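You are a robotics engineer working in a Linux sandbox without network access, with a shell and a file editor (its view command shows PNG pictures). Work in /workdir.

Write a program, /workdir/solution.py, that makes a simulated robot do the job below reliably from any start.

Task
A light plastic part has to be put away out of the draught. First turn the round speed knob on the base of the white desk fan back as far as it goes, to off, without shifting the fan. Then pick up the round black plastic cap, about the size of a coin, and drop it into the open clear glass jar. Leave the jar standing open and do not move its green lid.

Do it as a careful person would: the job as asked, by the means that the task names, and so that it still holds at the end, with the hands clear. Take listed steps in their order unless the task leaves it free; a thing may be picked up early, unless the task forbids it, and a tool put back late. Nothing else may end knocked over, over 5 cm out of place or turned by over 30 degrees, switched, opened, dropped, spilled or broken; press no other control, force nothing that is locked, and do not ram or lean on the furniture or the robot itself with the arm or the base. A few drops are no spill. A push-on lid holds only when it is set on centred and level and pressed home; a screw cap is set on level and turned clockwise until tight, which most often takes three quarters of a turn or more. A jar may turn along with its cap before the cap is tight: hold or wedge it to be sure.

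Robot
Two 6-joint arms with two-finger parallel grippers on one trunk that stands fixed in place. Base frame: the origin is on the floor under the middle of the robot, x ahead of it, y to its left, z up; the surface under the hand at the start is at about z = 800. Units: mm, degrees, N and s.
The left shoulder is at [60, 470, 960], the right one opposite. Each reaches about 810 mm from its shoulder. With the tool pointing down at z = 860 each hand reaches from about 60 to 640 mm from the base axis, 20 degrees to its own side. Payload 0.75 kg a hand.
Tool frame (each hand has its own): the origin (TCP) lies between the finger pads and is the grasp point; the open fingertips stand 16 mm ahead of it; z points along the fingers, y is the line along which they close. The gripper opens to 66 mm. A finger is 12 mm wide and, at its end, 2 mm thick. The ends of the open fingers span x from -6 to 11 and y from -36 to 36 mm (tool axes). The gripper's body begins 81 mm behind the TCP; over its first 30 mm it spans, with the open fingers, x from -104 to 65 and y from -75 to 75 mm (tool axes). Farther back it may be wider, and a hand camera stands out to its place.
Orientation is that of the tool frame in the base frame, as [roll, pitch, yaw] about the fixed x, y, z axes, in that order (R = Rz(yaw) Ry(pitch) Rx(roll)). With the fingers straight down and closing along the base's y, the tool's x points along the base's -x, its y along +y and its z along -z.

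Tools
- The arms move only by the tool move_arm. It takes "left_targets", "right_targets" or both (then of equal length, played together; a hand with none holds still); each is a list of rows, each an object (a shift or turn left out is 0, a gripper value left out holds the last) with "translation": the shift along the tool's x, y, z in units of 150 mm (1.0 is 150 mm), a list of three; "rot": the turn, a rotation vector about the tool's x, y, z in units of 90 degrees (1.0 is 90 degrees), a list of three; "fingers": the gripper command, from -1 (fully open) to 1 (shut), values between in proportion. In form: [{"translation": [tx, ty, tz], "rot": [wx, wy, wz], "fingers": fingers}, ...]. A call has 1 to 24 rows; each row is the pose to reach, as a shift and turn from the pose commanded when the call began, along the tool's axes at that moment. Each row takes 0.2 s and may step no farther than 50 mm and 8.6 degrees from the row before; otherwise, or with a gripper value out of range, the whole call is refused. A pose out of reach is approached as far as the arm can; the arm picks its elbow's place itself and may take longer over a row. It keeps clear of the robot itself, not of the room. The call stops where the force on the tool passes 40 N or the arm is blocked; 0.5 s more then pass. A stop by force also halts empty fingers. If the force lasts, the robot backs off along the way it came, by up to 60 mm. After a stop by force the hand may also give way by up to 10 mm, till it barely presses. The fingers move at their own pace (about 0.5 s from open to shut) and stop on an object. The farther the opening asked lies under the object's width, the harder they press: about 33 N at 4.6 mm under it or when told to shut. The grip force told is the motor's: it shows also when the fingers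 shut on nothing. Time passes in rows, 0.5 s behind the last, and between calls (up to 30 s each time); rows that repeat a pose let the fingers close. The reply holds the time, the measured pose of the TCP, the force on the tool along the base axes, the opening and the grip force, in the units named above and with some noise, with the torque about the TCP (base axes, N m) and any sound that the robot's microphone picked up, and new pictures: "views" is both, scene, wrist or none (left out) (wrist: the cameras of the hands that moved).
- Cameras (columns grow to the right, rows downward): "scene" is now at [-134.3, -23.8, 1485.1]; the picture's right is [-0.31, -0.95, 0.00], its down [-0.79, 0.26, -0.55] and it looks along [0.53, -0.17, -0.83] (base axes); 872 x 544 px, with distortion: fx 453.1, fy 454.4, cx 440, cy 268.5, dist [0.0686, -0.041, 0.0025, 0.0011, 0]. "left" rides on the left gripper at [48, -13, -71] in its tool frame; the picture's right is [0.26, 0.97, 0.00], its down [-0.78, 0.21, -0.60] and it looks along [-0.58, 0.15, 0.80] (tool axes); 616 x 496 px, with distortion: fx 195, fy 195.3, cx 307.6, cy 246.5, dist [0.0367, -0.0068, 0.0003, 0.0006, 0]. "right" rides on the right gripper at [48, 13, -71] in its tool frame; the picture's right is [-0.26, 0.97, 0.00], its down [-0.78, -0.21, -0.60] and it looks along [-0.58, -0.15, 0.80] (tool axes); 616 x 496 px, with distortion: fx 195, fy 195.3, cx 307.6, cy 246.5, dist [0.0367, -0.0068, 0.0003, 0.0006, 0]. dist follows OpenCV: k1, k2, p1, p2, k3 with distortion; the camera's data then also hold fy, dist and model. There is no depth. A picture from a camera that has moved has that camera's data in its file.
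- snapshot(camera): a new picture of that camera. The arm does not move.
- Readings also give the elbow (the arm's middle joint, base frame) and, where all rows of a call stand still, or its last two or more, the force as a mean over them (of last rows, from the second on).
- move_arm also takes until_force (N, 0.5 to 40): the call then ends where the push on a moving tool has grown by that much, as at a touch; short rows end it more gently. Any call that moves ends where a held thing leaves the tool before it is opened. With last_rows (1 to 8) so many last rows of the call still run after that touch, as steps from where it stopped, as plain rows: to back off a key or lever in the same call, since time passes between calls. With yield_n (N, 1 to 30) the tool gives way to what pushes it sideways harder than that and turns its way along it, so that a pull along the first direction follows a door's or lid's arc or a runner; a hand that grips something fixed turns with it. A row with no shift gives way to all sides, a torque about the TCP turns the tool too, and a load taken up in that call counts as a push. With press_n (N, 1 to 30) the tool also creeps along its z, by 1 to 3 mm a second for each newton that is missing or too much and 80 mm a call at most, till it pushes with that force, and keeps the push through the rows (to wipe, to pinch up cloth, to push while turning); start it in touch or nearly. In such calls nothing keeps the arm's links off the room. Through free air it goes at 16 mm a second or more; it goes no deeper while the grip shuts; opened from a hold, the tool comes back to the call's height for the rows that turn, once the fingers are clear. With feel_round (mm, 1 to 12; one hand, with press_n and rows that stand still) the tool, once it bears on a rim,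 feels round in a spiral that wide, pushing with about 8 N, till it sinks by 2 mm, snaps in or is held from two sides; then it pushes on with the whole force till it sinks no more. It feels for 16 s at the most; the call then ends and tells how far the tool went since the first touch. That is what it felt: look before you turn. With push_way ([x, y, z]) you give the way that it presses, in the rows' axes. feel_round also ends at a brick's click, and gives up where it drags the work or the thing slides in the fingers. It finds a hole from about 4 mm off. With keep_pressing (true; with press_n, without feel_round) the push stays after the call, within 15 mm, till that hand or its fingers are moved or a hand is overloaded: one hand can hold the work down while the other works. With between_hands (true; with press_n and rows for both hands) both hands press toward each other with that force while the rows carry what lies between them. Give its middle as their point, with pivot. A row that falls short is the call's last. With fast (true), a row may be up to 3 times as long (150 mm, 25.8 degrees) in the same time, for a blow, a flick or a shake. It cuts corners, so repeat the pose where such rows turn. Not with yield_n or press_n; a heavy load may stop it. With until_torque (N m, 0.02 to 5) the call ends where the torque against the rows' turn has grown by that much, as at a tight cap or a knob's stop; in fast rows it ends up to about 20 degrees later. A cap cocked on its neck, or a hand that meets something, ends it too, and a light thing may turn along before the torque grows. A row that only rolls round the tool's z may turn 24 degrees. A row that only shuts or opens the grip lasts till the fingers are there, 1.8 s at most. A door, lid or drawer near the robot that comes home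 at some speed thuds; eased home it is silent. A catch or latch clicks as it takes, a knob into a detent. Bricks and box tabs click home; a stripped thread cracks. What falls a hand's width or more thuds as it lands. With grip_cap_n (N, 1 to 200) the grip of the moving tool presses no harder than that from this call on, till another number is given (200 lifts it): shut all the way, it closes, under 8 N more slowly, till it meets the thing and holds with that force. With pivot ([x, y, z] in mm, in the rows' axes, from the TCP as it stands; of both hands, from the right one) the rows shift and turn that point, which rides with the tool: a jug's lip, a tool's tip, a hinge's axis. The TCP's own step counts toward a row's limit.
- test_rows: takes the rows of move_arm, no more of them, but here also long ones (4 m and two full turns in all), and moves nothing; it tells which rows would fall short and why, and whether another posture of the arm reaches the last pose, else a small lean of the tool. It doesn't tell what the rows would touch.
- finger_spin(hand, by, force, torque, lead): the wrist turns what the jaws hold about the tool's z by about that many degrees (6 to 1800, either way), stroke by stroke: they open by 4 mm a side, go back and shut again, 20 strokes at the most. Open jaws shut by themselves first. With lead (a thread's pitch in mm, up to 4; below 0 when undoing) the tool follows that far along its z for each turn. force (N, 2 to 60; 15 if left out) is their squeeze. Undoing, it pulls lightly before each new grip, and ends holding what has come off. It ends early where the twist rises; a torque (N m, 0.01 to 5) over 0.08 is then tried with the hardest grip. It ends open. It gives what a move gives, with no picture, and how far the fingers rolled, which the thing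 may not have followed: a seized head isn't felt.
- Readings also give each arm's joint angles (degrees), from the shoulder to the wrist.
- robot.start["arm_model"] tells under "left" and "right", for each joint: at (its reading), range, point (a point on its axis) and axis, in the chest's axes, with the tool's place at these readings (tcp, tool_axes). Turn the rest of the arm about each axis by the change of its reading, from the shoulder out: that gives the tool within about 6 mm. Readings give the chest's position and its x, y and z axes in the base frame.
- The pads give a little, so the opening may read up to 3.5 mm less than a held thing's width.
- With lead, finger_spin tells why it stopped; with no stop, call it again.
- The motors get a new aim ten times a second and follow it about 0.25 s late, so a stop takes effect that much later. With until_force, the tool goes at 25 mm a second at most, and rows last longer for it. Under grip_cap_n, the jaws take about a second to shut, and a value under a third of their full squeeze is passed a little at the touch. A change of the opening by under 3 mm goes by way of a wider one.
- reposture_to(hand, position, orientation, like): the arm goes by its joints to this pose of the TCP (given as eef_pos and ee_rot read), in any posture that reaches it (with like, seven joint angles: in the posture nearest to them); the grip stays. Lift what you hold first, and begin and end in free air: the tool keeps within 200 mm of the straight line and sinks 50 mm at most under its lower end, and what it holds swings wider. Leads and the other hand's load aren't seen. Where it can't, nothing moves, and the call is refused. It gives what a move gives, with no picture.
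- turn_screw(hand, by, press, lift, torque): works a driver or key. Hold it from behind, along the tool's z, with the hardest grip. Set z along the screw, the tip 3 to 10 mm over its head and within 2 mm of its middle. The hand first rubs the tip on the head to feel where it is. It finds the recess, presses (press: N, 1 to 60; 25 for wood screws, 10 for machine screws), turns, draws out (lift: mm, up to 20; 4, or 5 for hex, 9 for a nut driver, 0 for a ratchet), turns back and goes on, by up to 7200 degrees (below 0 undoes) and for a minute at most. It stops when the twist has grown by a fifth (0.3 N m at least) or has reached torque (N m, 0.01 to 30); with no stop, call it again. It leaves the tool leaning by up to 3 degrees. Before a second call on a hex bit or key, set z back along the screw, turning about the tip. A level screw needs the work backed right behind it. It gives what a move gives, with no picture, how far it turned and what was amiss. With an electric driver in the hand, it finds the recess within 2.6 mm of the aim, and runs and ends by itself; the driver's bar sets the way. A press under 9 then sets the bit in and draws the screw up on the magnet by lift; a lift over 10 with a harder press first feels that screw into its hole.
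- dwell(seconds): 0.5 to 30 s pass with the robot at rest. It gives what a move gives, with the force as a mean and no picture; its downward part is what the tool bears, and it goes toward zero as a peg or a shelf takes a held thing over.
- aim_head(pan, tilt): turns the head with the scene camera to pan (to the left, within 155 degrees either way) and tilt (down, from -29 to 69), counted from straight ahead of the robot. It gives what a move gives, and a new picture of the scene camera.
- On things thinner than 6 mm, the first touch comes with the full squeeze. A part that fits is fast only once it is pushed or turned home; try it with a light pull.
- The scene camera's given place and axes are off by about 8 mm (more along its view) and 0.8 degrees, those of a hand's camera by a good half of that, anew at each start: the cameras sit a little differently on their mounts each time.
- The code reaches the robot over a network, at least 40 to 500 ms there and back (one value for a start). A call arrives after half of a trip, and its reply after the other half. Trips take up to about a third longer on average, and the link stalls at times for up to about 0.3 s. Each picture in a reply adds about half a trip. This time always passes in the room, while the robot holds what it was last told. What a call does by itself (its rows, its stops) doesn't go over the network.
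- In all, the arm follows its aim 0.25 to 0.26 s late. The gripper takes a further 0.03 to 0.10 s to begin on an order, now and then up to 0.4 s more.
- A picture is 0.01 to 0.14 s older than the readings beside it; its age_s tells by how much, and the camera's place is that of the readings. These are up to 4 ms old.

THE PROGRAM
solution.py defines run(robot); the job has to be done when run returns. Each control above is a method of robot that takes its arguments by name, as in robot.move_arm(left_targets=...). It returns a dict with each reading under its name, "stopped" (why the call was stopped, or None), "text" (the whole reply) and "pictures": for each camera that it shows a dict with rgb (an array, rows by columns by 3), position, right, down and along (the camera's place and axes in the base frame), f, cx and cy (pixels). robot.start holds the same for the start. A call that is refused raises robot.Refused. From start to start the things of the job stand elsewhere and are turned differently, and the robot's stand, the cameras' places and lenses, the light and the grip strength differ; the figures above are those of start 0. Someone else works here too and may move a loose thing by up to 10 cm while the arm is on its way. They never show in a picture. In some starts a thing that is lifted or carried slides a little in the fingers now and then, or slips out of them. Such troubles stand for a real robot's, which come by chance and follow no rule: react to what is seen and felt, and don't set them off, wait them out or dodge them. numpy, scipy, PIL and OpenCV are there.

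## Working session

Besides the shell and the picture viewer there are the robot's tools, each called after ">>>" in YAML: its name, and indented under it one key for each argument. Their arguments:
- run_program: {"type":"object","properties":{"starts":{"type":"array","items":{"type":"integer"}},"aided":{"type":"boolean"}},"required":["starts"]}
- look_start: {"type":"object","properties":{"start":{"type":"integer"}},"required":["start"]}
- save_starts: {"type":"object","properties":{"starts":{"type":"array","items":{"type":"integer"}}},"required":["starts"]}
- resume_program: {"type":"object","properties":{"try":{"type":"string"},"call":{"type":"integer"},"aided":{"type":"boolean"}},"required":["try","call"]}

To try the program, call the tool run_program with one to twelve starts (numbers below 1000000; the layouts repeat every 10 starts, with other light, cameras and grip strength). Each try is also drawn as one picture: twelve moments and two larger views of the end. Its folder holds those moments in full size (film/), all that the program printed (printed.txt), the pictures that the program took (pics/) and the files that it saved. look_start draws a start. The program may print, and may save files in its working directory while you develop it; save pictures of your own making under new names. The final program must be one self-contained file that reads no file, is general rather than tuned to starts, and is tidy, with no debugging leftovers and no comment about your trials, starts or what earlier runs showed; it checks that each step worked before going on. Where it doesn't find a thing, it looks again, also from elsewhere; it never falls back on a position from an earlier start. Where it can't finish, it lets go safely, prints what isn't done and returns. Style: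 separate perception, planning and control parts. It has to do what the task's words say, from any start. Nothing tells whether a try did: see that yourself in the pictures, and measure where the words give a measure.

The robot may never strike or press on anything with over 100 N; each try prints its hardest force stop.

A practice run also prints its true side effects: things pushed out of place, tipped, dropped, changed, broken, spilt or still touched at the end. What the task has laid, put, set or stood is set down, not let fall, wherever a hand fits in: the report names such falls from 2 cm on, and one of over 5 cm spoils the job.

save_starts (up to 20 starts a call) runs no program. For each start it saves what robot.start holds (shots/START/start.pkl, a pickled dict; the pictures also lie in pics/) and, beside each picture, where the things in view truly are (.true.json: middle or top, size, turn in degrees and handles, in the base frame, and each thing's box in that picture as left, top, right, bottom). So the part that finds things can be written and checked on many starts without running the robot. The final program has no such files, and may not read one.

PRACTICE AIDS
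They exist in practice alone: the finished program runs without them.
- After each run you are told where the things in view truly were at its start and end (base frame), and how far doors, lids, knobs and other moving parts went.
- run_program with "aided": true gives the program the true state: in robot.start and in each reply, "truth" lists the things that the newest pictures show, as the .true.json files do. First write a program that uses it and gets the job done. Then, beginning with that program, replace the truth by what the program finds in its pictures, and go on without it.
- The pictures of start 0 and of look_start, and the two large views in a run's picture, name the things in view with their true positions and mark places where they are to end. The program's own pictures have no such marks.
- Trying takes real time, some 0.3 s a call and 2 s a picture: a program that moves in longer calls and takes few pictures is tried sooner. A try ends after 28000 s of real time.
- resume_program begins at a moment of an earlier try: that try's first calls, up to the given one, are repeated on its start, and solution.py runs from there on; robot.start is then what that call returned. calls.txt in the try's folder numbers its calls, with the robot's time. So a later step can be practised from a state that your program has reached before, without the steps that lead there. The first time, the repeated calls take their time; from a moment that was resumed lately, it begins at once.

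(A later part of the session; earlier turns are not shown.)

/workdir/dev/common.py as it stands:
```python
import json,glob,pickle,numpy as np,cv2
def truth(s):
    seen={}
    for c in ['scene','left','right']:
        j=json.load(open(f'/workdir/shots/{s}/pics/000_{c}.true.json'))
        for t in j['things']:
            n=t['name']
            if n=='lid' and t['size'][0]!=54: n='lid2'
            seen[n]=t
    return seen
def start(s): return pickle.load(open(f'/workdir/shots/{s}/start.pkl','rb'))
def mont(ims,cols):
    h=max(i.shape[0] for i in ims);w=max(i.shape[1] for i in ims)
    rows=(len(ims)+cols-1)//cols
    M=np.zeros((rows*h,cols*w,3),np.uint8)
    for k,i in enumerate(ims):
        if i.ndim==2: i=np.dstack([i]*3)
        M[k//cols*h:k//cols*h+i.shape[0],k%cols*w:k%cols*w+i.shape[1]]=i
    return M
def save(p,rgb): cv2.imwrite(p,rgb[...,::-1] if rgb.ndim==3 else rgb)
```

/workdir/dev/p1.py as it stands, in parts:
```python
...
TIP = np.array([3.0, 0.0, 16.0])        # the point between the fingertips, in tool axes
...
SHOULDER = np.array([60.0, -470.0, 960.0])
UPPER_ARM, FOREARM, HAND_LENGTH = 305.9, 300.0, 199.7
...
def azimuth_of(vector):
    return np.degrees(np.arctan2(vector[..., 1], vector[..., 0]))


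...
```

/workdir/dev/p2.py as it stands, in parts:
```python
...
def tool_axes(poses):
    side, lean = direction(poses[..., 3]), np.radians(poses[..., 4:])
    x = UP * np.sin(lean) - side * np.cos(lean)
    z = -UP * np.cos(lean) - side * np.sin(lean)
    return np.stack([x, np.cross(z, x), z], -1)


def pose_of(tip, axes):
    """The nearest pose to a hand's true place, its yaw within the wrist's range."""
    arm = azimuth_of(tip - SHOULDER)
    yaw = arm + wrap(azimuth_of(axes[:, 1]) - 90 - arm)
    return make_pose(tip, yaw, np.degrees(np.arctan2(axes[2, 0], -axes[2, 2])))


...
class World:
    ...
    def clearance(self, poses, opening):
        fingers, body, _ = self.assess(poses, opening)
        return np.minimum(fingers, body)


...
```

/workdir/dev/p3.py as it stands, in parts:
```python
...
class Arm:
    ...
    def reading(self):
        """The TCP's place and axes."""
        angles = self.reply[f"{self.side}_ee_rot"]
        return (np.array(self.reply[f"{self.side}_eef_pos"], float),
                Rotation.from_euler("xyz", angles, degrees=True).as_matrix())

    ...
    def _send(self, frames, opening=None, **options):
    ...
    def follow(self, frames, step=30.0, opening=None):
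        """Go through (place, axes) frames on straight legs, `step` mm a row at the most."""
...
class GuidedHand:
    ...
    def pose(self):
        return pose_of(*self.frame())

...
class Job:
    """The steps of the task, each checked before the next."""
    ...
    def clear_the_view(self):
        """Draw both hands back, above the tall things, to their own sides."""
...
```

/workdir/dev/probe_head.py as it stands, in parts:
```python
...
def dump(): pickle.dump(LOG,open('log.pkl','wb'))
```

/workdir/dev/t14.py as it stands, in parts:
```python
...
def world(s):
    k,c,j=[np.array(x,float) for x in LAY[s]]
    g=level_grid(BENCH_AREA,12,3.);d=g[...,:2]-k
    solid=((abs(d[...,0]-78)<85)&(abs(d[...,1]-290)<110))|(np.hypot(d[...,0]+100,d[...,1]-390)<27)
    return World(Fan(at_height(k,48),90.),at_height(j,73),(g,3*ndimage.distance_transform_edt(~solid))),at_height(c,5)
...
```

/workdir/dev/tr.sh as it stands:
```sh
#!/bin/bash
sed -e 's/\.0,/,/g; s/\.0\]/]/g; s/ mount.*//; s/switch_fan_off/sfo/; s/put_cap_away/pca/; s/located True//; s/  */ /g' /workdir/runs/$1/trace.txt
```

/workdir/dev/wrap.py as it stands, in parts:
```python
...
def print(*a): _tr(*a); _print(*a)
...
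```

```bash
cd /workdir/runs && sed -i "s/ \/workdir\/runs/ -e '\/^left_\\\\|^right_\/d' \/workdir\/runs/" ../dev/tr.sh; ../dev/tr.sh 006_start1 | sed 's/| knob[^c]*//; s/jar .371, 10, 844.//' | grep -v picture | awk '/^10[4-9] /{p=1} p' | head -64; for s in 1 2 3 4 5 6 7 8 9; do echo == $s; grep 'look [0-9]' 006_start$s/trace.txt | sed -n '1p;8p;$p' | sed 's/  */ /g'; grep -c 'located False' 006_start$s/trace.txt; done
```

```text
104 t=233.1 pca>pick_cap>move>settle>trim 1 [436.5, -59.7, 823.1] w 43.9 F [-19.6, -21.9, 0] cap [434, -59, 805] 0 
105 t=234.3 pca>pick_cap>move>settle>trim 1 [437.9, -58.3, 827.4] w 43.9 F [-20.2, -22.7, -0.3] cap [434, -59, 805] 0 
106 t=235.6 pca>pick_cap>move>settle>trim 1 [438.2, -57.8, 827.5] w 43.9 F [-20.3, -23.1, -0.1] cap [434, -59, 805] 0 
107 t=236.9 pca>pick_cap>move>settle>trim 1 [438, -57.5, 827.4] w 43.9 F [-18.7, -22.5, -0.1] cap [434, -59, 805] 0 
 look 23 pose [446.8 -75.2 813.7 105.3 0.7] offset [ 8. -14.3 1.9] twist [ 1.8 0.7 -5.5]
 cap [444.4 -76.3 805. ] [ 3. -0.7 0. ] 0.7319687008857727
109 t=241.2 pca>pick_cap>move>follow 2 [437.1, -60.4, 814.3] w 43.2 F [14.4, 18.5, 10.6] cap [434, -59, 805] 0 
 lead [0.9 0.9 1.7] [ 0.7 -0.4 0.3]
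110 t=242.5 pca>pick_cap>move>settle>trim 1 [436.7, -60.6, 814.3] w 43.9 F [-20.4, -20.6, 1.8] cap [434, -59, 805] 0 
111 t=243.8 pca>pick_cap>move>settle>trim 1 [437.8, -60.2, 814.3] w 43.6 F [-21, -21.3, 2] cap [434, -59, 805] 0 
112 t=245.0 pca>pick_cap>move>settle>trim 1 [438.8, -59.7, 814.3] w 43.9 F [-20.3, -21.4, 0.9] cap [434, -59, 805] 0 
113 t=246.3 pca>pick_cap>move>settle>trim 1 [438.9, -59.8, 814.5] w 43.9 F [-20, -22, 0.6] cap [434, -59, 805] 0 
114 t=247.5 pca>pick_cap>move>settle>trim 1 [439, -59.7, 814.6] w 43.9 F [-9.7, -12, 0] cap [434, -59, 805] 0 
115 t=248.8 pca>pick_cap>move>settle>trim 1 [438.4, -59.4, 814.6] w 43.9 F [-3.7, -5.8, 0.7] cap [434, -59, 805] 0 
 look 24 pose [447.8 -77.1 800.1 105.3 0.8] offset [ 8.4 -13.9 1.6] twist [ 1.7 0.7 -5.5]
 cap [444.4 -76.3 805. ] [ 2.5 -0.1 0. ] 0.8099820613861084
117 t=252.6 pca>pick_cap>move>follow 1 [438.2, -59.7, 814.1] w 43.9 F [17.7, 20, 9.6] cap [434, -59, 805] 0 
118 t=253.9 pca>pick_cap>move>settle>trim 1 [438, -59.8, 814.1] w 43.9 F [18.6, 21.2, 9.4] cap [434, -59, 805] 0 
119 t=255.1 pca>pick_cap>move>settle>trim 1 [437.9, -59.8, 814.2] w 44.2 F [5.5, 6, 4.4] cap [434, -59, 805] 0 
120 t=256.4 pca>pick_cap>move>settle>trim 1 [437.8, -59.8, 814.2] w 44.6 F [11.9, 11.2, 3] cap [434, -59, 805] 0 
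121 t=257.7 pca>pick_cap>move>settle>trim 1 [437, -60.1, 814] w 44.6 F [1, 0.2, 1.7] cap [434, -59, 805] 0 
122 t=258.9 pca>pick_cap>move>settle>trim 1 [434.1, -61.7, 814.7] w 43.9 F [-16, -17.8, -1.8] cap [434, -59, 805] 0 
123 t=260.1 pca>pick_cap>move>settle>trim 1 [436.9, -57.9, 820.8] w 43.9 F [-19.8, -23.1, -0.2] cap [434, -59, 805] 0 
 look 25 pose [446.6 -75.1 806.6 105.3 0.9] offset [ 8.3 -14. 1.6] twist [ 1.8 0.4 -5.6]
 cap [444.8 -78.2 805. ] [1.8 2.4 0. ] 0.7551727294921875
125 t=264.4 pca>pick_cap>move>follow 2 [436.5, -58.6, 813.9] w 43.6 F [14.8, 17.6, 10.4] cap [434, -59, 805] 0 
 lead [0.6 0.1 2.4] [0.6 0.1 0.3]
126 t=265.6 pca>pick_cap>move>settle>trim 1 [436.2, -58.8, 814.1] w 44.2 F [-14.1, -14.8, 2.8] cap [434, -59, 805] 0 
127 t=266.8 pca>pick_cap>move>settle>trim 1 [436, -59.7, 814.3] w 43.9 F [-20.7, -20.1, 1.1] cap [434, -59, 805] 0 
128 t=268.3 pca>pick_cap>move>settle>trim 1 [437.7, -60.1, 815.1] w 43.9 F [-17.9, -19.3, 1] cap [434, -59, 805] 0 
129 t=269.6 pca>pick_cap>move>settle>trim 1 [438.8, -59.7, 816.8] w 43.9 F [-19.6, -22.4, 0.5] cap [434, -59, 805] 0 
130 t=270.8 pca>pick_cap>move>settle>trim 1 [439, -59.4, 816.8] w 43.9 F [-20.3, -23.7, 0.1] cap [434, -59, 805] 0 
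131 t=272.1 pca>pick_cap>move>settle>trim 1 [438.1, -58.4, 816.8] w 43.9 F [-6.3, -7.6, 2.2] cap [434, -59, 805] 0 
 look 26 pose [447.3 -75.9 802.3 105.6 0.7] offset [ 8.2 -14.1 1.4] twist [ 1.7 0.7 -5.6]
 cap [444.8 -78.2 805. ] [1.6 1.2 0. ] 0.8958266377449036
133 t=276.7 pca>pick_cap>set_fingers 1 [436.8, -58.2, 816.1] w 16.2 F [-5.1, -5.7, 3.2] cap [436, -58, 805] 0 
134 t=279.1 pca>pick_cap>move>follow 6 [434.4, -62.4, 901.7] w 16.2 F [-4.6, -4.2, -8.8] cap [433, -64, 891] 3 
 lead [ 2.1 4.1 29.4] [ 2.7 -2.2 0.2]
135 t=283.3 pca>drop_cap>travel>move>follow 7 [373.2, 3.4, 923.9] w 16.2 F [-14.4, -22.8, -7] cap [372, 3, 914] 5 
 lead [-0.9 4.9 14.6] [ 1.8 -0.8 -0.1]
 look 27 pose [380.8 -12.5 914.1 107.9 -3.6] offset [ 6.9 -14.2 4.8] twist [ 1.4 1. -5.3]
137 t=288.6 pca>drop_cap>move>follow 3 [372.7, 8.1, 902.9] w 16.2 F [8.7, 11.2, 6.3] cap [371, 9, 893] 5 
 lead [-0.8 3.9 7.2] [ 1.2 -0.6 0.2]
138 t=290.0 pca>drop_cap>move>settle>trim 1 [372.9, 12.1, 908.7] w 16.2 F [-19.9, -29.8, -6.7] cap [371, 12, 899] 5 
 look 28 pose [380.7 -2.8 896.5 107.3 -3.8] offset [ 7.3 -13.2 3.9] twist [ 1. 1.2 -5.3]
140 t=295.0 pca>drop_cap>move>follow 2 [369.3, 8, 883.1] w 16.2 F [16.2, 26.7, 7.9] cap [368, 8, 873] 5 jar [370, 9, 845]
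 lead [ 2.5 2.3 17.9] [ 1.8 -1. 0.3]
 look 29 pose [377.7 -8.4 870.4 107.3 -4.3] offset [ 7.5 -13.9 3.4] twist [ 1.6 1.5 -5.4]
142 t=304.6 pca>drop_cap>set_fingers 1 [369.4, 7.3, 883.3] w 16.8 F [11.9, 18.6, 3.4] cap [368, 8, 873] 5 jar [370, 8, 845]
143 t=306.1 pca>drop_cap>move>follow 2 [366.9, 1.1, 892.3] w 16.8 F [-4.4, -10.2, -10.1] cap [365, 1, 882] 3 jar [367, 0, 853]
 lead [ 2.1 6.1 31. ] [ 2.8 -1.6 0. ]
144 t=307.7 pca>cap_in_jar>travel>move>follow 3 [361.8, 0.5, 883.4] w 16.8 F [16.4, 24.3, 7.6] cap [361, 1, 873] 2 jar [363, 0, 845]
 lead [-1.2 4.5 13.9] [ 1.3 -0.8 0.7]
145 t=308.9 pca>cap_in_jar>travel>move>settle>trim 1 [359.3, 4, 892.9] w 16.8 F [-15.4, -25.6, -6] cap [358, 4, 883] 2 jar [361, 3, 854]
146 t=310.1 pca>cap_in_jar>travel>move>settle>trim 1 [360.5, 5.8, 900.4] w 16.8 F [-18.8, -28.7, -6] cap [360, 6, 890] 2 jar [362, 5, 862]
147 t=311.4 pca>cap_in_jar>travel>move>settle>trim 1 [360.5, 6.1, 899.9] w 16.8 F [-9.4, -15, -1.2] cap [360, 6, 890] 2 jar [362, 5, 861]
 look 30 pose [369.5 -10.9 887.2 115.9 -1.6] offset [ 7.4 -14.3 3.3] twist [ 1.7 1.4 -5.3]
149 t=315.7 pca>cap_in_jar>travel>move>follow 3 [356.6, 5.6, 892.9] w 17.2 F [7.7, 11.8, 5] cap [356, 6, 883] 2 jar [358, 5, 854]
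 lead [-1.5 3.9 9.5] [ 1.3 -0.3 0.6]
150 t=316.9 pca>cap_in_jar>travel>move>settle>trim 1 [354.6, 8.5, 900.1] w 17.2 F [-17.7, -28.7, -5.9] cap [354, 8, 890] 2 jar [356, 8, 861]
 look 31 pose [363.8 -7.9 888.4 124.4 -1. ] offset [ 7.4 -14. 3.8] twist [ 1.6 1.4 -5.3]
152 t=323.5 pca>cap_in_jar>travel>move>follow 15 [329.1, 25.2, 917.4] w 17.2 F [-16.7, -31, -8.1] cap [329, 26, 908] 1 jar [332, 27, 879]
 lead [-1.6 3.4 9.7] [ 1. -0.5 0.7]
 look 32 pose [338.5 10. 905.4 167.4 0.1] offset [ 6.6 -14.6 3.9] twist [ 1.5 1. -5.3]
== 1
 look 0 located True pose [ 314.1 -152.2 954.3 24.3 -20.1] offset [ 5.8 -15.2 4.1] twist [ 3.2 1.4 -5.4] mount [ 43.7 13.8 -72.7]
 look 7 located True pose [ 492.3 -234.8 848.2 95.8 54.8] offset [ 7.9 -19.6 -3.1] twist [ 2.1 -3.2 -3.3] mount [ 43.8 13.8 -73. ]
 look 32 located True pose [338.5 10. 905.4 167.4 0.1] offset [ 6.6 -14.6 3.9] twist [ 1.5 1. -5.3] mount [ 43.8 13.8 -73. ]
0
== 2
 look 0 located True pose [ 318.8 -145.3 953.6 93.1 -22. ] offset [9.9 3.4 2.8] twist [2.3 0.9 2.9] mount [ 43.7 10.7 -62.8]
 look 7 located True pose [ 495.2 -262.7 840.4 117.1 54.9] offset [ 9.8 -4.5 -6.1] twist [0.4 5.1 0.7] mount [ 43.7 10.8 -62.8]
 look 30 located True pose [372. -5.8 915.7 85.7 0.4] offset [ 7. 2.7 -0.4] twist [1.5 2.7 4.1] mount [ 43.8 10.8 -63. ]
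0
== 3
 look 0 located True pose [346. -32.3 946.3 183.1 2.1] offset [-2.6 1. -4.5] twist [-0.6 -1.9 3.2] mount [ 50.7 16.8 -74.5]
 look 7 located True pose [ 482.3 -212.1 840.9 125.1 54.9] offset [0.5 6.6 0.4] twist [-1.8 -0. 3.7] mount [ 50.5 16.8 -74.5]
 look 22 located True pose [334.2 -2.6 917.3 53.4 0.2] offset [-0.6 2.4 -5.3] twist [-1. -2.2 3.1] mount [ 50.8 16.8 -75. ]
0
== 4
 look 0 located True pose [ 301.5 -154. 947.7 25.9 -18.4] offset [ 2.3 -3. 0.2] twist [ 0.7 1.9 -3.7] mount [ 47.5 17. -68.5]
 look 7 located True pose [ 486. -265.8 846. 88.3 54.1] offset [ 3.3 -4.6 -1.4] twist [ 0.8 -0.8 -3.1] mount [ 47.5 17. -68.5]
 look 33 located True pose [372.4 0.1 914.6 127.7 0.3] offset [ 1.5 -1.6 0.9] twist [ 0.3 2.2 -2.8] mount [ 47.5 17. -68.3]
0
== 5
 look 0 located True pose [ 346.5 -194.8 958. 28.5 -18.1] offset [-1.5 0.5 7.8] twist [-1.4 1.3 -1.1] mount [ 46.2 17.3 -58.3]
 look 7 located True pose [ 533.3 -306. 850.1 82.1 52.2] offset [ 2. 7.2 -0.3] twist [-0.9 0.1 -0.9] mount [ 51. 15.3 -70.2]
 look 33 located True pose [ 391.8 -126. 916.5 116.4 0.6] offset [ 2.2 6.6 -0.7] twist [-0.6 0.5 -0.6] mount [ 51.2 15.5 -70.3]
0
== 6
 look 0 located True pose [355.7 -30.5 948. 180.5 0.4] offset [-2.5 4.5 -3.6] twist [0.8 0. 1. ] mount [ 50.2 22. -78.7]
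 look 7 located True pose [ 483.2 -211.9 843.1 126.3 55.2] offset [-2.1 3.3 -4.7] twist [0.1 1.1 0.9] mount [ 50.2 22.2 -78.3]
 look 25 located True pose [272.7 -19.5 897.6 172.2 -0.3] offset [-2.4 4.3 -3.1] twist [0.9 0.1 0.9] mount [ 50.3 22. -78.5]
0
== 7
 look 0 located True pose [ 341.4 -116.2 951.4 2. -19.4] offset [ -8.6 -11.7 -0.4] twist [-1.3 0.7 1.8] mount [ 49.2 11.7 -70. ]
 look 7 located True pose [ 519.1 -222.9 850.9 111.1 54.8] offset [-13.6 -11.7 -0.2] twist [-1.2 3.2 -0.5] mount [ 49.2 11.7 -70. ]
 look 29 located True pose [373.8 57.6 918.4 -83.3 19.8] offset [-10.3 -13.2 -1. ] twist [-0.9 -0.3 2.4] mount [ 49.3 11.7 -70.3]
0
== 8
 look 0 located True pose [ 348.3 -138.1 954.2 89.8 -22.1] offset [0.7 3.8 3.5] twist [ 2.2 0.5 -0.5] mount [ 50. 13.2 -72.2]
 look 7 located True pose [ 533.4 -268. 845.6 98.7 55.1] offset [-0.6 -1.8 -7. ] twist [ 2.4 0.9 -0.1] mount [ 50. 13.2 -71.8]
 look 23 located True pose [407.8 -51.9 915.8 86.1 0.6] offset [-2.5 4.2 0.5] twist [ 2.3 0.9 -0. ] mount [ 50.2 13. -71.8]
0
== 9
 look 0 located True pose [ 276. -148.8 949.2 34.4 -21.4] offset [-5. -0.9 -0.7] twist [-2.3 -3.6 5.1] mount [ 45.7 16. -81. ]
 look 7 located True pose [ 469.7 -271.2 842.1 87.7 52.8] offset [-3.4 -2.1 3.3] twist [-2.1 -0.1 4.1] mount [ 45.7 16.2 -80.8]
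 look 29 located True pose [328.7 19. 913. 146.1 0.2] offset [-9.1 -2.5 -6.1] twist [-1.6 -2.4 3.7] mount [ 45.7 16.2 -81. ]
0
```

```bash
cd /workdir/runs && ../dev/tr.sh 006_start1 | sed 's/| knob.*//; s/ w [0-9.]*//; s/t=[0-9.]* //; s/>move>follow//' | grep -B1 lead | grep -v '^--' | paste - - | head -36; for s in 2 3 4 5 6 7 8 9; do echo -n "$s: "; grep lead 006_start$s/trace.txt | tr -d '[]' | awk '{printf "%d ", $4}'; echo; done
```

```text
1 clear_the_view>follow 13 [276.5, -222, 1138.3] F [-0.5, -1.2, -1] 	 lead [-2.2 -3.4 3.3] [ 1.1 -0. 0.1]
2 clear_the_view>follow 9 [202.1, -398.6, 1101.7] F [7.5, 5.3, 7.7] 	 lead [-2.1 -1.4 -1.7] [-0.4 0.2 -0. ]
5 survey>travel 15 [305.1, -139.5, 966.3] F [-6.9, -12.8, -2.1] 	 lead [ 2.3 5.4 -0.2] [ 0.2 -0.2 0.6]
7 travel 6 [358.5, -49, 962] F [-11.3, -15.5, -4.8] 	 lead [1.3 2.7 0.1] [ 0.1 -0.1 0.2]
9 travel 20 [296.1, 15.1, 961.1] F [-8.6, -29.1, -6.9] 	 lead [ 0.4 1.9 -0.7] [ 0.5 0. -0.3]
11 travel 7 [357.7, -100.4, 951.9] F [10.6, 21.1, 2.1] 	 lead [ 0.1 -3.1 10.8] [ 1.6 -0.6 0.1]
14 sfo>travel 23 [420.4, -83.2, 954.8] F [-23.7, -26.1, -8.2] 	 lead [ 0.2 -3.2 -1.4] [-0.3 -0. 0.2]
15 sfo>travel 3 [436.3, -125.5, 947.4] F [-21.1, -23.3, -5.5] 	 lead [-0.6 -4.4 -3. ] [-0.5 0. 0.1]
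23 sfo>travel 18 [464.8, -173.8, 881] F [11.1, 12.9, 2.6] 	 lead [-0.5 0.3 3.7] [ 0. -0.5 0.5]
28 sfo>travel 6 [475.5, -185.6, 868.4] F [6.2, 8.3, 3.2] 	 lead [-1.4 -1.5 -1. ] [-0.5 -0.3 0.4]
30 sfo>travel 6 [480.5, -196.3, 857.9] F [-22.4, -24.7, 3.7] 	 lead [ 0.8 -1.6 -0.3] [-0.2 -0.2 -0.6]
44 sfo>swing_round_knob 9 [478.1, -202.8, 856.4] F [9.2, 13.6, 5.7] click 	 lead [-0.5 -0.4 -0.4] [0.7 0.2 0.5]
47 sfo>swing_round_knob 9 [482.4, -198.4, 855.2] F [-14.3, -14.9, 2.7] 	 lead [-0.6 -2.2 -0.1] [-0.1 -0.1 -0.5]
54 sfo>travel 6 [472.7, -186.9, 856.9] F [18.6, 24.1, -6.3] 	 lead [ 0.4 1.8 11.7] [ 1. -0.8 0.5]
56 sfo>travel 8 [480.8, -196.2, 862.1] F [-23.3, -26.6, 2.7] 	 lead [ 1.3 -2.2 -4.8] [-0.7 0.1 -0.6]
62 sfo>swing_round_knob 9 [478.9, -202.6, 855.3] F [11.2, 16.6, 0.1] 	 lead [-0.9 -0.7 0.4] [0.4 0.4 0.5]
65 sfo>swing_round_knob 9 [483.9, -198.9, 859.8] F [-21.8, -24.5, 2.5] 	 lead [-0.8 -1.4 -5.1] [-0.2 0.4 -0.5]
72 sfo>swing_round_knob 9 [478.1, -201.2, 855.1] F [10.2, 16.9, -0.3] click 	 lead [ 0.6 -2.1 0.9] [ 0.5 -0. 0.1]
75 sfo>swing_round_knob 9 [484.3, -198.5, 861] F [-22.4, -25.4, 4.1] 	 lead [-1.1 -1.7 -6.1] [-0.5 0.5 -0.7]
92 sfo>swing_round_knob 3 [480.8, -200.9, 855] F [15.2, 20.9, 1.4] 	 lead [ 0.1 -0.6 0.5] [0.4 0.4 0.9]
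95 pca>search>travel 23 [406, -85.4, 928.7] F [25.4, 30.8, 3.9] 	 lead [-0.3 2.1 12.5] [ 1.4 -0.8 0.2]
96 pca>search>travel 9 [363.7, -38, 943.8] F [21.5, 28.1, 4.5] 	 lead [-2.8 2.4 25.1] [ 2.7 -1.3 0.1]
99 pca>pick_cap>travel 6 [434, -62.6, 923.1] F [-21.2, -23.3, -4.3] 	 lead [2.5 3.1 6.2] [ 1.2 -0.4 0.2]
101 pca>pick_cap 7 [438.5, -58, 853.8] F [4, 3.6, 6.4] 	 lead [-0.9 2.6 1. ] [ 0.6 -0.1 0.1]
103 pca>pick_cap 3 [437, -59.2, 825.2] F [3.3, 5.4, 5.8] 	 lead [0.3 1.7 2.6] [ 0.7 -0.2 0.3]
109 pca>pick_cap 2 [437.1, -60.4, 814.3] F [14.4, 18.5, 10.6] 	 lead [0.9 0.9 1.7] [ 0.7 -0.4 0.3]
125 pca>pick_cap 2 [436.5, -58.6, 813.9] F [14.8, 17.6, 10.4] 	 lead [0.6 0.1 2.4] [0.6 0.1 0.3]
134 pca>pick_cap 6 [434.4, -62.4, 901.7] F [-4.6, -4.2, -8.8] 	 lead [ 2.1 4.1 29.4] [ 2.7 -2.2 0.2]
135 pca>drop_cap>travel 7 [373.2, 3.4, 923.9] F [-14.4, -22.8, -7] 	 lead [-0.9 4.9 14.6] [ 1.8 -0.8 -0.1]
137 pca>drop_cap 3 [372.7, 8.1, 902.9] F [8.7, 11.2, 6.3] 	 lead [-0.8 3.9 7.2] [ 1.2 -0.6 0.2]
140 pca>drop_cap 2 [369.3, 8, 883.1] F [16.2, 26.7, 7.9] 	 lead [ 2.5 2.3 17.9] [ 1.8 -1. 0.3]
143 pca>drop_cap 2 [366.9, 1.1, 892.3] F [-4.4, -10.2, -10.1] 	 lead [ 2.1 6.1 31. ] [ 2.8 -1.6 0. ]
144 pca>cap_in_jar>travel 3 [361.8, 0.5, 883.4] F [16.4, 24.3, 7.6] 	 lead [-1.2 4.5 13.9] [ 1.3 -0.8 0.7]
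149 pca>cap_in_jar>travel 3 [356.6, 5.6, 892.9] F [7.7, 11.8, 5] 	 lead [-1.5 3.9 9.5] [ 1.3 -0.3 0.6]
152 pca>cap_in_jar>travel 15 [329.1, 25.2, 917.4] F [-16.7, -31, -8.1] 	 lead [-1.6 3.4 9.7] [ 1. -0.5 0.7]
2: 2 0 0 -1 11 7 0 -5 0 4 0 0 0 2 0 4 13 12 2 -6 -4 19 -2 -5 14 0 12 
3: 1 0 -1 0 10 -1 15 -5 16 -1 4 -2 5 -1 3 13 -1 -2 -1 1 -7 23 13 1 -4 18 -2 19 
4: -1 2 1 1 11 0 -5 2 5 3 0 0 0 0 0 -1 1 18 16 11 -4 -4 16 1 -1 10 0 25 
5: -1 0 0 0 0 0 -3 -3 0 4 0 2 0 0 0 7 17 17 12 -4 -4 17 10 -2 -5 16 0 8 
6: 2 0 0 -2 15 18 17 -3 1 -2 3 -2 3 -1 2 -2 4 17 -2 -2 -4 -4 -2 21 16 12 6 21 18 21 
7: 0 0 -1 -1 16 9 14 17 -2 5 -3 6 -2 6 1 0 -3 -7 -8 -6 28 12 -1 -3 9 3 0 -4 19 
8: -1 0 0 13 -1 0 14 0 2 -1 0 0 3 7 6 0 11 -4 -6 -3 15 -1 -5 15 0 19 
9: -1 0 1 0 1 -4 -3 0 6 -1 4 0 6 0 6 9 13 14 12 -4 -5 17 1 0 8 0 23 
```

```bash
cd /workdir/dev && head -c 600 ../runs/006_start1/calls.txt; echo; python - <<'E'
from common import *
st=start(1)
import pprint; pprint.pprint(st['arm_model']['right'],width=160,compact=True); print(st['right_joint angles'],st['right_eef_pos'],st['right_ee_rot'],[k for k in st])
E
cat geo.py | head -40
```

```text
1 3.4 s move_arm
2 6.2 s move_arm
3 7.8 s aim_head
4 8.6 s snapshot
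5 14.7 s move_arm
6 15.9 s move_arm
7 21.2 s move_arm
8 22.4 s move_arm
9 29.1 s move_arm
10 30.3 s move_arm
11 34.5 s move_arm
12 35.7 s move_arm
13 38.7 s move_arm
14 46.4 s move_arm
15 48.0 s move_arm
16 49.1 s move_arm
17 50.3 s move_arm
18 51.6 s move_arm
19 52.8 s move_arm
20 54.0 s move_arm
21 55.2 s move_arm
22 56.4 s move_arm
23 62.7 s move_arm
24 63.9 s move_arm
25 65.1 s move_arm
26 66.5 s move_arm
27 67.7 s move_arm
28 71.2 s move_arm
29 72.4 s move_arm
30 77.1 s move_arm
31 78.4 s move_arm
32 79.6 s move_arm
33 80
{'at': [48.99, -3.72, 0.0, 79.33, -0.16, 104.8, 48.82],
 'axis': [[0.0, 0.0, 1.0], [-0.7546, 0.6562, 0.0], [0.0, 0.0, 0.0], [-0.7546, 0.6562, 0.0], [0.6356, 0.7309, 0.2484], [-0.7541, 0.6567, -0.0027],
          [-0.0027, -0.0072, -1.0]],
 'point': [[60.0, -470.0, -48.1], [60.0, -470.0, 0.0], [60.0, -470.0, 0.0], [86.2, -439.8, 303.2], [213.4, -293.7, 352.9], [276.9, -220.6, 377.8],
           [276.6, -221.3, 273.0]],
 'range': [[-175.0, 175.0], [-104.0, 70.0], [0.0, 0.0], [2.0, 178.0], [-175.0, 175.0], [-105.0, 126.0], [-175.0, 175.0]],
 'slides': [False, False, False, False, False, False, False],
 'tcp': [276.5, -222.0, 178.0],
 'tool_axes': [[-1.0, -0.0014, 0.0019], [-0.0014, 1.0, -0.0072], [-0.0019, -0.0072, -1.0]]}
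[49.0, -3.7, 0.0, 79.3, -0.2, 104.8, 48.8] [276.5, -222.1, 1138.2] [-179.6, -0.1, -179.9] ['stopped', 'text', 'time', 'left_eef_pos', 'left_ee_rot', 'left_wrist_force', 'left_ft_torque', 'left_grip_width', 'left_grip_force', 'left_joint angles', 'left_elbow', 'right_eef_pos', 'right_ee_rot', 'right_wrist_force', 'right_ft_torque', 'right_grip_width', 'right_grip_force', 'right_joint angles', 'right_elbow', 'chest position', 'chest axes', 'head pan, tilt', 'pictures', 'arm_model']
import numpy as np
from scipy.spatial.transform import Rotation as Rot
from probe_head import aim
def bx(x0,x1,y0,y1,z0,z1,d=4):
    g=np.meshgrid(*[np.linspace(a,b,int(abs(b-a)/d)+2) for a,b in((x0,x1),(y0,y1),(z0,z1))]);return np.stack(g,-1).reshape(-1,3)
bar=bx(-36,36,-75,75,-95,-72);bar=bar[np.abs(bar[:,0])<=np.interp(np.abs(bar[:,1]),[20,75],[36,22])]
A=np.array([[-0.26, 0.97, 0.00],[-0.78, -0.21, -0.60],[-0.58, -0.15, 0.80]])
cam=np.array([48,13,-71])+bx(-8,8,-8,8,-15,0)@A
c,s=np.cos(np.radians(25)),np.sin(np.radians(25))
d405=np.array([-85.5,0,-104.6])+bx(-21,21,-21,21,-26,0)@np.array([[c,0,-s],[0,1,0],[s,0,c]])
body=np.r_[bx(-35,28,-22,22,-140,-95),bx(-22,22,-30,30,-222,-135)]
def fingers(w):
    f=bx(-30,30,0,30,-72,16,3);b=16-f[:,2]
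    f=f[(np.abs(f[:,0])<=np.interp(b,[0,70],[6,28]))&(f[:,1]<=np.interp(b,[0,60],[3,24]))]+[0,w/2,0]
    return np.r_[f,f*[1,-1,1]]
def polyd(P,poly):
    d=np.full(len(P),1e9);ins=np.ones(len(P),bool)
    for a,b in zip(poly,np.roll(poly,-1,0)):
        e=b-a;t=np.clip((P-a)@e/(e@e),0,1);d=np.minimum(d,np.linalg.norm(P-a-t[:,None]*e,axis=1));ins&=(e[0]*(P-a)[:,1]-e[1]*(P-a)[:,0])<=0
    return np.where(ins,-d,d)
hull=np.array([[-50,20],[60,18],[100,12],[113,5],[126,-8],[134,-27],[120,-60],[100,-75],[-50,-75]],float)
cyl=np.array([[-50,20],[134,20],[134,-75],[-50,-75]],float)
def cage(P,poly): return polyd(np.c_[np.hypot(P[:,0],P[:,2]-1065),P[:,1]],poly).min()
def ik(p,R,flip=False):
    w=p-200*R[:,2]-[60,-470,960];q1=np.arctan2(w[1],w[0]);r=np.hypot(*w[:2]);D=np.hypot(r,w[2])
    a=np.arctan2(w[2],r)+np.arccos(np.clip((305.9**2+D*D-300**2)/(2*305.9*D),-1,1))
    e=305.9*np.array([np.cos(a)*np.cos(q1),np.cos(a)*np.sin(q1),np.sin(a)]);f=(w-e)/300
    y=np.array([-np.sin(q1),np.cos(q1),0]);F=np.c_[f,y,np.cross(f,y)]
    M=F.T@np.c_[R[:,2],R[:,1],-R[:,0]]
    q=Rot.from_matrix(M).as_euler('XYX',degrees=True)
    return np.r_[np.degrees(q1),90-np.degrees(a)-11.2,q].round(),e+[60,-470,960],w+[60,-470,960],D
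if __name__=='__main__':
  print(ik(np.array([362.,-219,935]),aim(170,55))[0])
  for roll,tilts in((180,(40,45,50,55)),):
   for t in tilts:
    for az in range(80,211,10):
        R=aim(az,t,roll);p=np.array([0,0,851.])-R[:,2]*6
        out=[]
        for n,P in(('cam',cam),('bar',bar),('body',body),('fing',fingers(45))):
            W=p+P@R.T;out.append('%s %4.0f/%4.0f'%(n,cage(W,hull),cage(W,cyl)))
```

```bash
cd /workdir/dev && cat > kin.py <<'E'

def joints_of(place, axes):
    """Waist, shoulder, elbow and the three wrist angles that give the TCP this pose."""
    reach = place - HAND_LENGTH * axes[:, 2] - SHOULDER
    length = np.linalg.norm(reach)
    at_shoulder, at_elbow = np.degrees(np.arccos(np.clip([
        (UPPER_ARM ** 2 + length ** 2 - FOREARM ** 2) / (2 * UPPER_ARM * length),
        (length ** 2 - UPPER_ARM ** 2 - FOREARM ** 2) / (2 * UPPER_ARM * FOREARM)], -1, 1)))
    waist, shoulder = azimuth_of(reach), -np.degrees(np.arcsin(reach[2] / length)) - at_shoulder
    forearm = Rotation.from_euler("ZY", [waist, shoulder + at_elbow], degrees=True)
    wrist = forearm.inv() * Rotation.from_matrix(axes[:, ::-1] * [1, 1, -1])
    return np.array([waist, shoulder, at_elbow, *wrist.as_euler("XYX", degrees=True)])


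def frame_of(joints):
    """The TCP's place and axes at these joint angles."""
    upper = Rotation.from_euler("ZY", joints[:2], degrees=True)
    forearm = upper * Rotation.from_euler("Y", joints[2], degrees=True)
    hand = forearm * Rotation.from_euler("XYX", joints[3:], degrees=True)
    links = zip((upper, forearm, hand), (UPPER_ARM, FOREARM, HAND_LENGTH))
    return (SHOULDER + sum(link.apply([length, 0, 0]) for link, length in links),
            hand.as_matrix()[:, ::-1] * [-1, 1, 1])
E
cat > probe5.py <<'E'

import pickle
def run(robot):
    np.set_printoptions(suppress=True, precision=2, linewidth=200)
    job=Job(robot);job.clear_the_view();arm=job.arm;out=[]
    def go(p):
        ax=tool_axes(np.array(p,float));arm.follow([(np.array(p[:3])-ax@TIP,ax)],25)
    def rec(tag):
        out.append((tag,joints_of(*arm.aim),joints_of(*arm.reading()),arm.reply['right_joint angles'],arm.aim[0],arm.reading()[0],arm.reply['right_wrist_force']))
    def send(qs,tag):
        arm._send([frame_of(q) for q in qs]);rec(tag)
    go([310,-140,1000,24,0]);rec('go')
    for P in ([360,0,960,107,-8],[330,-150,930,20,0]):
        go(P);rec('go');q=joints_of(*arm.aim);E=np.eye(6)
        for j,st,n in ((1,.4,7),(2,.4,5),(0,.3,3),(3,.5,3),(4,.5,3),(5,.5,2)):
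            for d in [-1]*n+[1]*(2*n)+[-1]*n:
                q=q+d*st*E[j];send([q],f'stair{j}')
        for j in (1,2):
            for amp,rows in ((3,1),(3,6),(3,20)):
                for d in (-1,1,1,-1):
                    send(np.linspace(q,q+d*amp*E[j],rows+1)[1:],f'step{j}_{rows}');q=q+d*amp*E[j]
                    send([q],'hold')
    go([310,-140,1000,24,0])
    pickle.dump(out,open('j.pkl','wb'))
E
cat p1.py p2.py kin.py p3.py probe5.py > ../solution.py; cat p1.py p2.py kin.py p3.py > sol.py; python - <<'E'
from sol import *
from common import start
st=start(1);a=Rotation.from_euler('xyz',st['right_ee_rot'],degrees=True).as_matrix();q=joints_of(np.array(st['right_eef_pos']),a);print(q,frame_of(q),a)
E
```

```text
[ 48.98200916 -82.51811508  68.11963903  -0.19411954 104.76549937
  48.83278727] (array([ 276.5, -222.1, 1138.2]), array([[-0.99999695, -0.00175747, -0.0017331 ],
       [-0.00174533,  0.99997409, -0.0069843 ],
       [ 0.00174533, -0.00698125, -0.99997411]])) [[-0.99999695 -0.00175747 -0.0017331 ]
 [-0.00174533  0.99997409 -0.0069843 ]
 [ 0.00174533 -0.00698125 -0.99997411]]
```

>>> run_program:
  starts: [1,3]
  aided: true

```text
start 1: the program ran to its end; ended at 444 s after 286 calls; force stops 0; side effects: none; picture: runs/007_start1/film.png
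truly, at the start (base frame, mm): desk fan speed dial middle [480.0, -210.0, 847.0], turned to 80.0 degrees (shut 0.0, open 120.0); hinge cap middle [434.0, -59.0, 805.0], turned 25.0 degrees; nut jar middle [371.0, 10.0, 844.0], turned -56.0 degrees; desk fan vanes middle [480.0, -238.0, 1065.0], turned to 18329.6 degrees (shut 0.0, open 180.0); lid middle [380.0, 180.0, 807.0], turned -90.0 degrees; desk fan middle [480.0, -280.0, 999.0], turned 180.0 degrees; spray bottle trigger middle [350.0, 389.0, 1025.0], turned to -0.0 degrees (shut 0.0, open 20.0); spray bottle middle [350.0, 352.0, 935.0], turned -90.0 degrees; kitchen scale middle [558.0, 80.0, 809.0], turned 0.0 degrees; cleaning brush middle [515.0, 270.0, 817.0], turned -78.0 degrees; kitchen scale tare button middle [613.0, -6.0, 819.0], slid to -0.0 (shut 0.0, open 2.0)
truly, at the end (base frame, mm): desk fan speed dial middle [468.0, -218.0, 847.0], turned to 80.0 degrees (shut 0.0, open 120.0); hinge cap middle [434.0, -59.0, 805.0], turned 25.0 degrees; nut jar middle [371.0, 10.0, 844.0], turned -56.0 degrees; desk fan vanes middle [471.0, -247.0, 1065.0], turned to 1136445.4 degrees (shut 0.0, open 180.0); spray bottle trigger middle [350.0, 389.0, 1025.0], turned to -0.0 degrees (shut 0.0, open 20.0); desk fan middle [475.0, -288.0, 999.0], turned -174.0 degrees; spray bottle middle [350.0, 352.0, 935.0], turned -90.0 degrees; kitchen scale tare button middle [613.0, -6.0, 819.0], slid to -0.0 (shut 0.0, open 2.0); lid middle [380.0, 180.0, 807.0], turned -90.0 degrees; kitchen scale middle [558.0, 80.0, 809.0], turned 0.0 degrees; cleaning rag middle [373.0, 598.0, 801.0], its own corners [[266.0, 695.0, 801.0], [274.0, 497.0, 801.0], [473.0, 505.0, 801.0], [465.0, 702.0, 801.0]], 100% lying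 open; test probe middle [677.0, 3.0, 806.0], turned -95.0 degrees
truly, parts that move: desk fan speed dial turns from 0 (shut) to 120 (open) degrees: 80 at the start, 80 to 80 on the way, 80 at the end; desk fan vanes turns from 0 (shut) to 180 (open) degrees: 18329.6 at the start, 18329.6 to 1.13645e+06 on the way, 1.13645e+06 at the end; spray bottle trigger turns from 0 (shut) to 20 (open) degrees: -0 at the start, -0 to -0 on the way, -0 at the end; kitchen scale tare button slides from 0 (shut) to 2 (open) mm: -0 at the start, -0 to -0 on the way, -0 at the end

start 3: the program ran to its end; ended at 320 s after 286 calls; force stops 0; side effects: none; picture: runs/007_start3/film.png
truly, at the start (base frame, mm): desk fan speed dial middle [480.0, -210.0, 847.0], turned to 80.0 degrees (shut 0.0, open 120.0); hinge cap middle [416.0, -7.0, 805.0], turned -62.0 degrees; nut jar middle [302.0, -29.0, 844.0], turned -161.0 degrees; desk fan vanes middle [480.0, -238.0, 1065.0], turned to 19391.9 degrees (shut 0.0, open 180.0); desk fan middle [480.0, -280.0, 999.0], turned 180.0 degrees; lid middle [380.0, 180.0, 807.0], turned -90.0 degrees; spray bottle trigger middle [350.0, 389.0, 1025.0], turned to -0.0 degrees (shut 0.0, open 20.0); spray bottle middle [350.0, 352.0, 935.0], turned -90.0 degrees; kitchen scale middle [558.0, 80.0, 809.0], turned 0.0 degrees; cleaning brush middle [515.0, 270.0, 817.0], turned -78.0 degrees; kitchen scale tare button middle [613.0, -6.0, 819.0], slid to -0.0 (shut 0.0, open 2.0)
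truly, at the end (base frame, mm): desk fan speed dial middle [473.0, -214.0, 847.0], turned to 80.0 degrees (shut 0.0, open 120.0); hinge cap middle [416.0, -7.0, 805.0], turned -62.0 degrees; nut jar middle [307.0, 62.0, 844.0], turned -157.0 degrees; desk fan vanes middle [475.0, -243.0, 1065.0], turned to 826813.0 degrees (shut 0.0, open 180.0); spray bottle trigger middle [350.0, 389.0, 1025.0], turned to -0.0 degrees (shut 0.0, open 20.0); desk fan middle [477.0, -284.0, 999.0], turned -177.0 degrees; spray bottle middle [350.0, 352.0, 935.0], turned -90.0 degrees; kitchen scale tare button middle [613.0, -6.0, 819.0], slid to -0.0 (shut 0.0, open 2.0); lid middle [380.0, 180.0, 807.0], turned -90.0 degrees; kitchen scale middle [558.0, 80.0, 809.0], turned 0.0 degrees; cleaning rag middle [373.0, 598.0, 801.0], its own corners [[266.0, 695.0, 801.0], [274.0, 497.0, 801.0], [473.0, 505.0, 801.0], [465.0, 702.0, 801.0]], 100% lying open; test probe middle [677.0, 3.0, 806.0], turned -95.0 degrees
truly, parts that move: desk fan speed dial turns from 0 (shut) to 120 (open) degrees: 80 at the start, 80 to 80 on the way, 80 at the end; desk fan vanes turns from 0 (shut) to 180 (open) degrees: 19391.9 at the start, 19391.9 to 826813 on the way, 826813 at the end; spray bottle trigger turns from 0 (shut) to 20 (open) degrees: -0 at the start, -0 to -0 on the way, -0 at the end; kitchen scale tare button slides from 0 (shut) to 2 (open) mm: -0 at the start, -0 to -0 on the way, -0 at the end
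```

```bash
cd /workdir/dev && cat > t16.py <<'E'
from t14 import *
np.set_printoptions(precision=2)
W,_=world(1);ims=[]
for s in (1,3):
    D=pickle.load(open(f'../runs/007_start{s}/j.pkl','rb'))
    P=np.array([pose_of(frame_of(d[2])[0]+frame_of(d[2])[1]@TIP,frame_of(d[2])[1]) for d in D]);c=W.clearance(P,66);print('min clearance',c.min(),c.argmin(),P[c.argmin()],c[[0,1,142]])
    print('way in',W.clearance(np.linspace([197,-400,1084,0,0],[310,-140,1000,24,0],30),66).min())
    C=np.array([d[1] for d in D]);M=np.array([d[2] for d in D])
    for lo,hi in((1,142),(142,283)):
      im=np.full((6*110+200,720,3),255,np.uint8);y0=0
      for j in range(6):
        H=210 if j in(1,2) else 110;k=28
        for A,col in((C,(255,0,0)),(M,(0,0,255))):
            pts=np.c_[np.arange(hi-lo)*5+5,y0+H/2-(A[lo:hi,j]-C[lo,j])*k].astype(np.int32);cv2.polylines(im,[pts],False,col,1,cv2.LINE_AA)
        y0+=H;im[y0-1]=180
      ims.append(im)
      for j in range(6):
        e=[(d[1]-d[2])[j] for d in D[lo:hi] if d[0]==f'stair{j}'];print(s,j,np.array(e))
      for j in (1,2):
        print(s,'steps',j,np.array([(d[1]-d[2])[j] for d in D[lo:hi] if d[0].startswith(f'step{j}')]))
save('/tmp/m.png',mont(ims,2))
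E
python t16.py
```

```text
min clearance -8.147226873059193 246 [ 329.41 -149.1   934.97   20.3    -0.6 ] [ 9.86 73.68 -1.96]
way in 1.2613861985750994
1 0 [-0.31 -0.26 -0.28  0.01  0.12  0.02  0.2   0.3   0.02 -0.17 -0.07 -0.1 ]
1 1 [-0.41 -0.84 -1.33 -1.63 -2.13 -2.3  -2.34 -1.94 -1.44 -1.03 -0.57 -0.23 -0.24 -0.07 -0.36 -0.28 -0.11 -0.17  0.07  0.   -0.4  -0.87 -1.32 -1.66 -2.08 -2.31 -2.1  -2.49]
1 2 [0.35 0.37 0.21 0.5  0.71 1.02 1.08 1.45 1.52 1.74 1.71 0.55 1.21 0.76 1.2  0.76 1.24 0.79 0.65 0.2 ]
1 3 [-0.01  0.05 -0.09  0.27  0.27  0.27  0.22  0.22  0.22  0.07 -0.07 -0.02]
1 4 [-0.5  -0.73 -1.23 -0.38 -0.04 -0.18 -0.31 -0.25 -0.44 -0.91 -1.28 -0.63]
1 5 [-0.47 -0.57  0.13  0.05  0.07  0.18 -0.32 -0.52]
1 steps 1 [-2.52 -0.47 -0.07 -2.42 -3.07 -0.26 -0.34 -2.52 -2.64  0.09 -0.3  -3.01]
1 steps 2 [0.64 1.09 1.54 1.95 0.45 1.16 1.05 0.32 1.5  1.14 0.73 0.39]
1 0 [-0.83 -1.07 -0.9  -0.56 -0.24 -0.07 -0.01  0.19  0.32 -0.03 -0.17 -0.41]
1 1 [-2.11 -2.21 -2.34 -2.21 -2.37 -2.35 -2.03 -1.56 -1.13 -0.71 -0.32  0.08  0.38  0.45  0.56  0.47  0.59  0.7   0.56  0.39  0.47 -0.04 -0.44 -0.89 -1.27 -1.61 -1.96 -2.17]
1 2 [ 0.11 -0.39 -0.14 -0.13  0.19  0.6   0.66  0.53  0.66  0.39  0.41  0.37  0.76  0.81  0.75  0.26 -0.01  0.04 -0.31 -0.38]
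1 3 [-0.69 -0.62 -0.37 -0.24  0.03 -0.03  0.23  0.26  0.29 -0.21 -0.57 -0.6 ]
1 4 [-0.54 -0.21 -0.48  0.1   0.55  0.68  0.93  0.76  0.65  0.01 -0.12 -0.34]
1 5 [-0.33 -0.18  0.21  0.43  0.7   0.72  0.21 -0.29]
1 steps 1 [-2.02  0.75  0.59 -1.9  -1.86  0.67  0.69 -1.8  -1.98  0.25  0.52 -1.72]
1 steps 2 [-0.8   0.11  0.86 -0.86 -0.07  0.94  0.43 -0.63 -0.16  0.52  0.6  -0.24]
min clearance -8.270968794538732 206 [ 329.8  -151.1   924.32   20.51    0.4 ] [ 9.75 73.48 -3.95]
way in 1.2613861985750994
3 0 [-0.18 -0.32 -0.17  0.14  0.21  0.25  0.25  0.26  0.24 -0.06 -0.08 -0.18]
3 1 [-0.36 -0.73 -1.21 -1.61 -2.   -2.36 -2.4  -1.97 -1.53 -1.14 -0.67 -0.41  0.06  0.34  0.54  0.22  0.03 -0.04  0.25  0.18 -0.13 -0.59 -0.96 -1.38 -1.8  -2.13 -2.49 -2.7 ]
3 2 [0.73 0.44 0.51 0.49 0.33 0.23 0.64 1.08 1.04 0.96 1.03 1.08 0.78 0.86 0.83 0.95 0.75 0.66 0.71 1.18]
3 3 [-0.1  -0.1  -0.1   0.4   0.56  0.4   0.48  0.57  0.48 -0.02 -0.24  0.29]
3 4 [-0.96 -0.53 -0.16 -0.49 -0.51 -0.36 -0.82 -0.4  -0.44 -0.91 -0.84 -1.1 ]
3 5 [-0.2  -0.42  0.08  0.31  0.18  0.09 -0.1  -0.23]
3 steps 1 [-2.51  0.17  0.43 -2.34 -3.17  0.05 -0.2  -2.44 -2.43  0.13 -0.11 -2.73]
3 steps 2 [1.1  1.11 1.1  0.9  0.81 1.37 0.81 0.72 1.01 1.42 1.12 0.95]
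3 0 [-0.52 -0.79 -0.99 -0.64 -0.39 -0.11  0.16  0.37  0.3  -0.01 -0.21 -0.28]
3 1 [-2.02 -2.21 -1.96 -2.24 -1.98 -1.9  -2.04 -1.59 -1.2  -0.79 -0.38  0.03  0.42  0.73  0.44  0.77  0.57  0.62  0.57  0.76  0.82  0.2  -0.23 -0.61 -0.96 -1.42 -1.76 -1.71]
3 2 [-0.05 -0.49 -0.18 -0.34 -0.16  0.2   0.48  0.67  0.56  0.77  0.83  0.76  0.32  0.59  0.66  0.22 -0.2  -0.56 -0.49 -0.43]
3 3 [-0.51 -0.63 -0.85 -0.11  0.15  0.19  0.45  0.24 -0.01 -0.23 -0.11 -0.56]
3 4 [ 0.05 -0.36 -0.08  0.24  0.46  0.76  0.46  0.49  0.63 -0.05 -0.31 -0.48]
3 5 [-0.49 -0.19  0.23  0.39  0.18  0.37 -0.08 -0.46]
3 steps 1 [-1.93  0.62  0.85 -1.5  -1.69  0.58  0.65 -1.43 -1.59  0.77  0.61 -1.37]
3 steps 2 [-0.33  0.41  0.61 -0.32 -0.28  0.49  0.51 -0.48 -0.34  0.31  0.46 -0.18]
```

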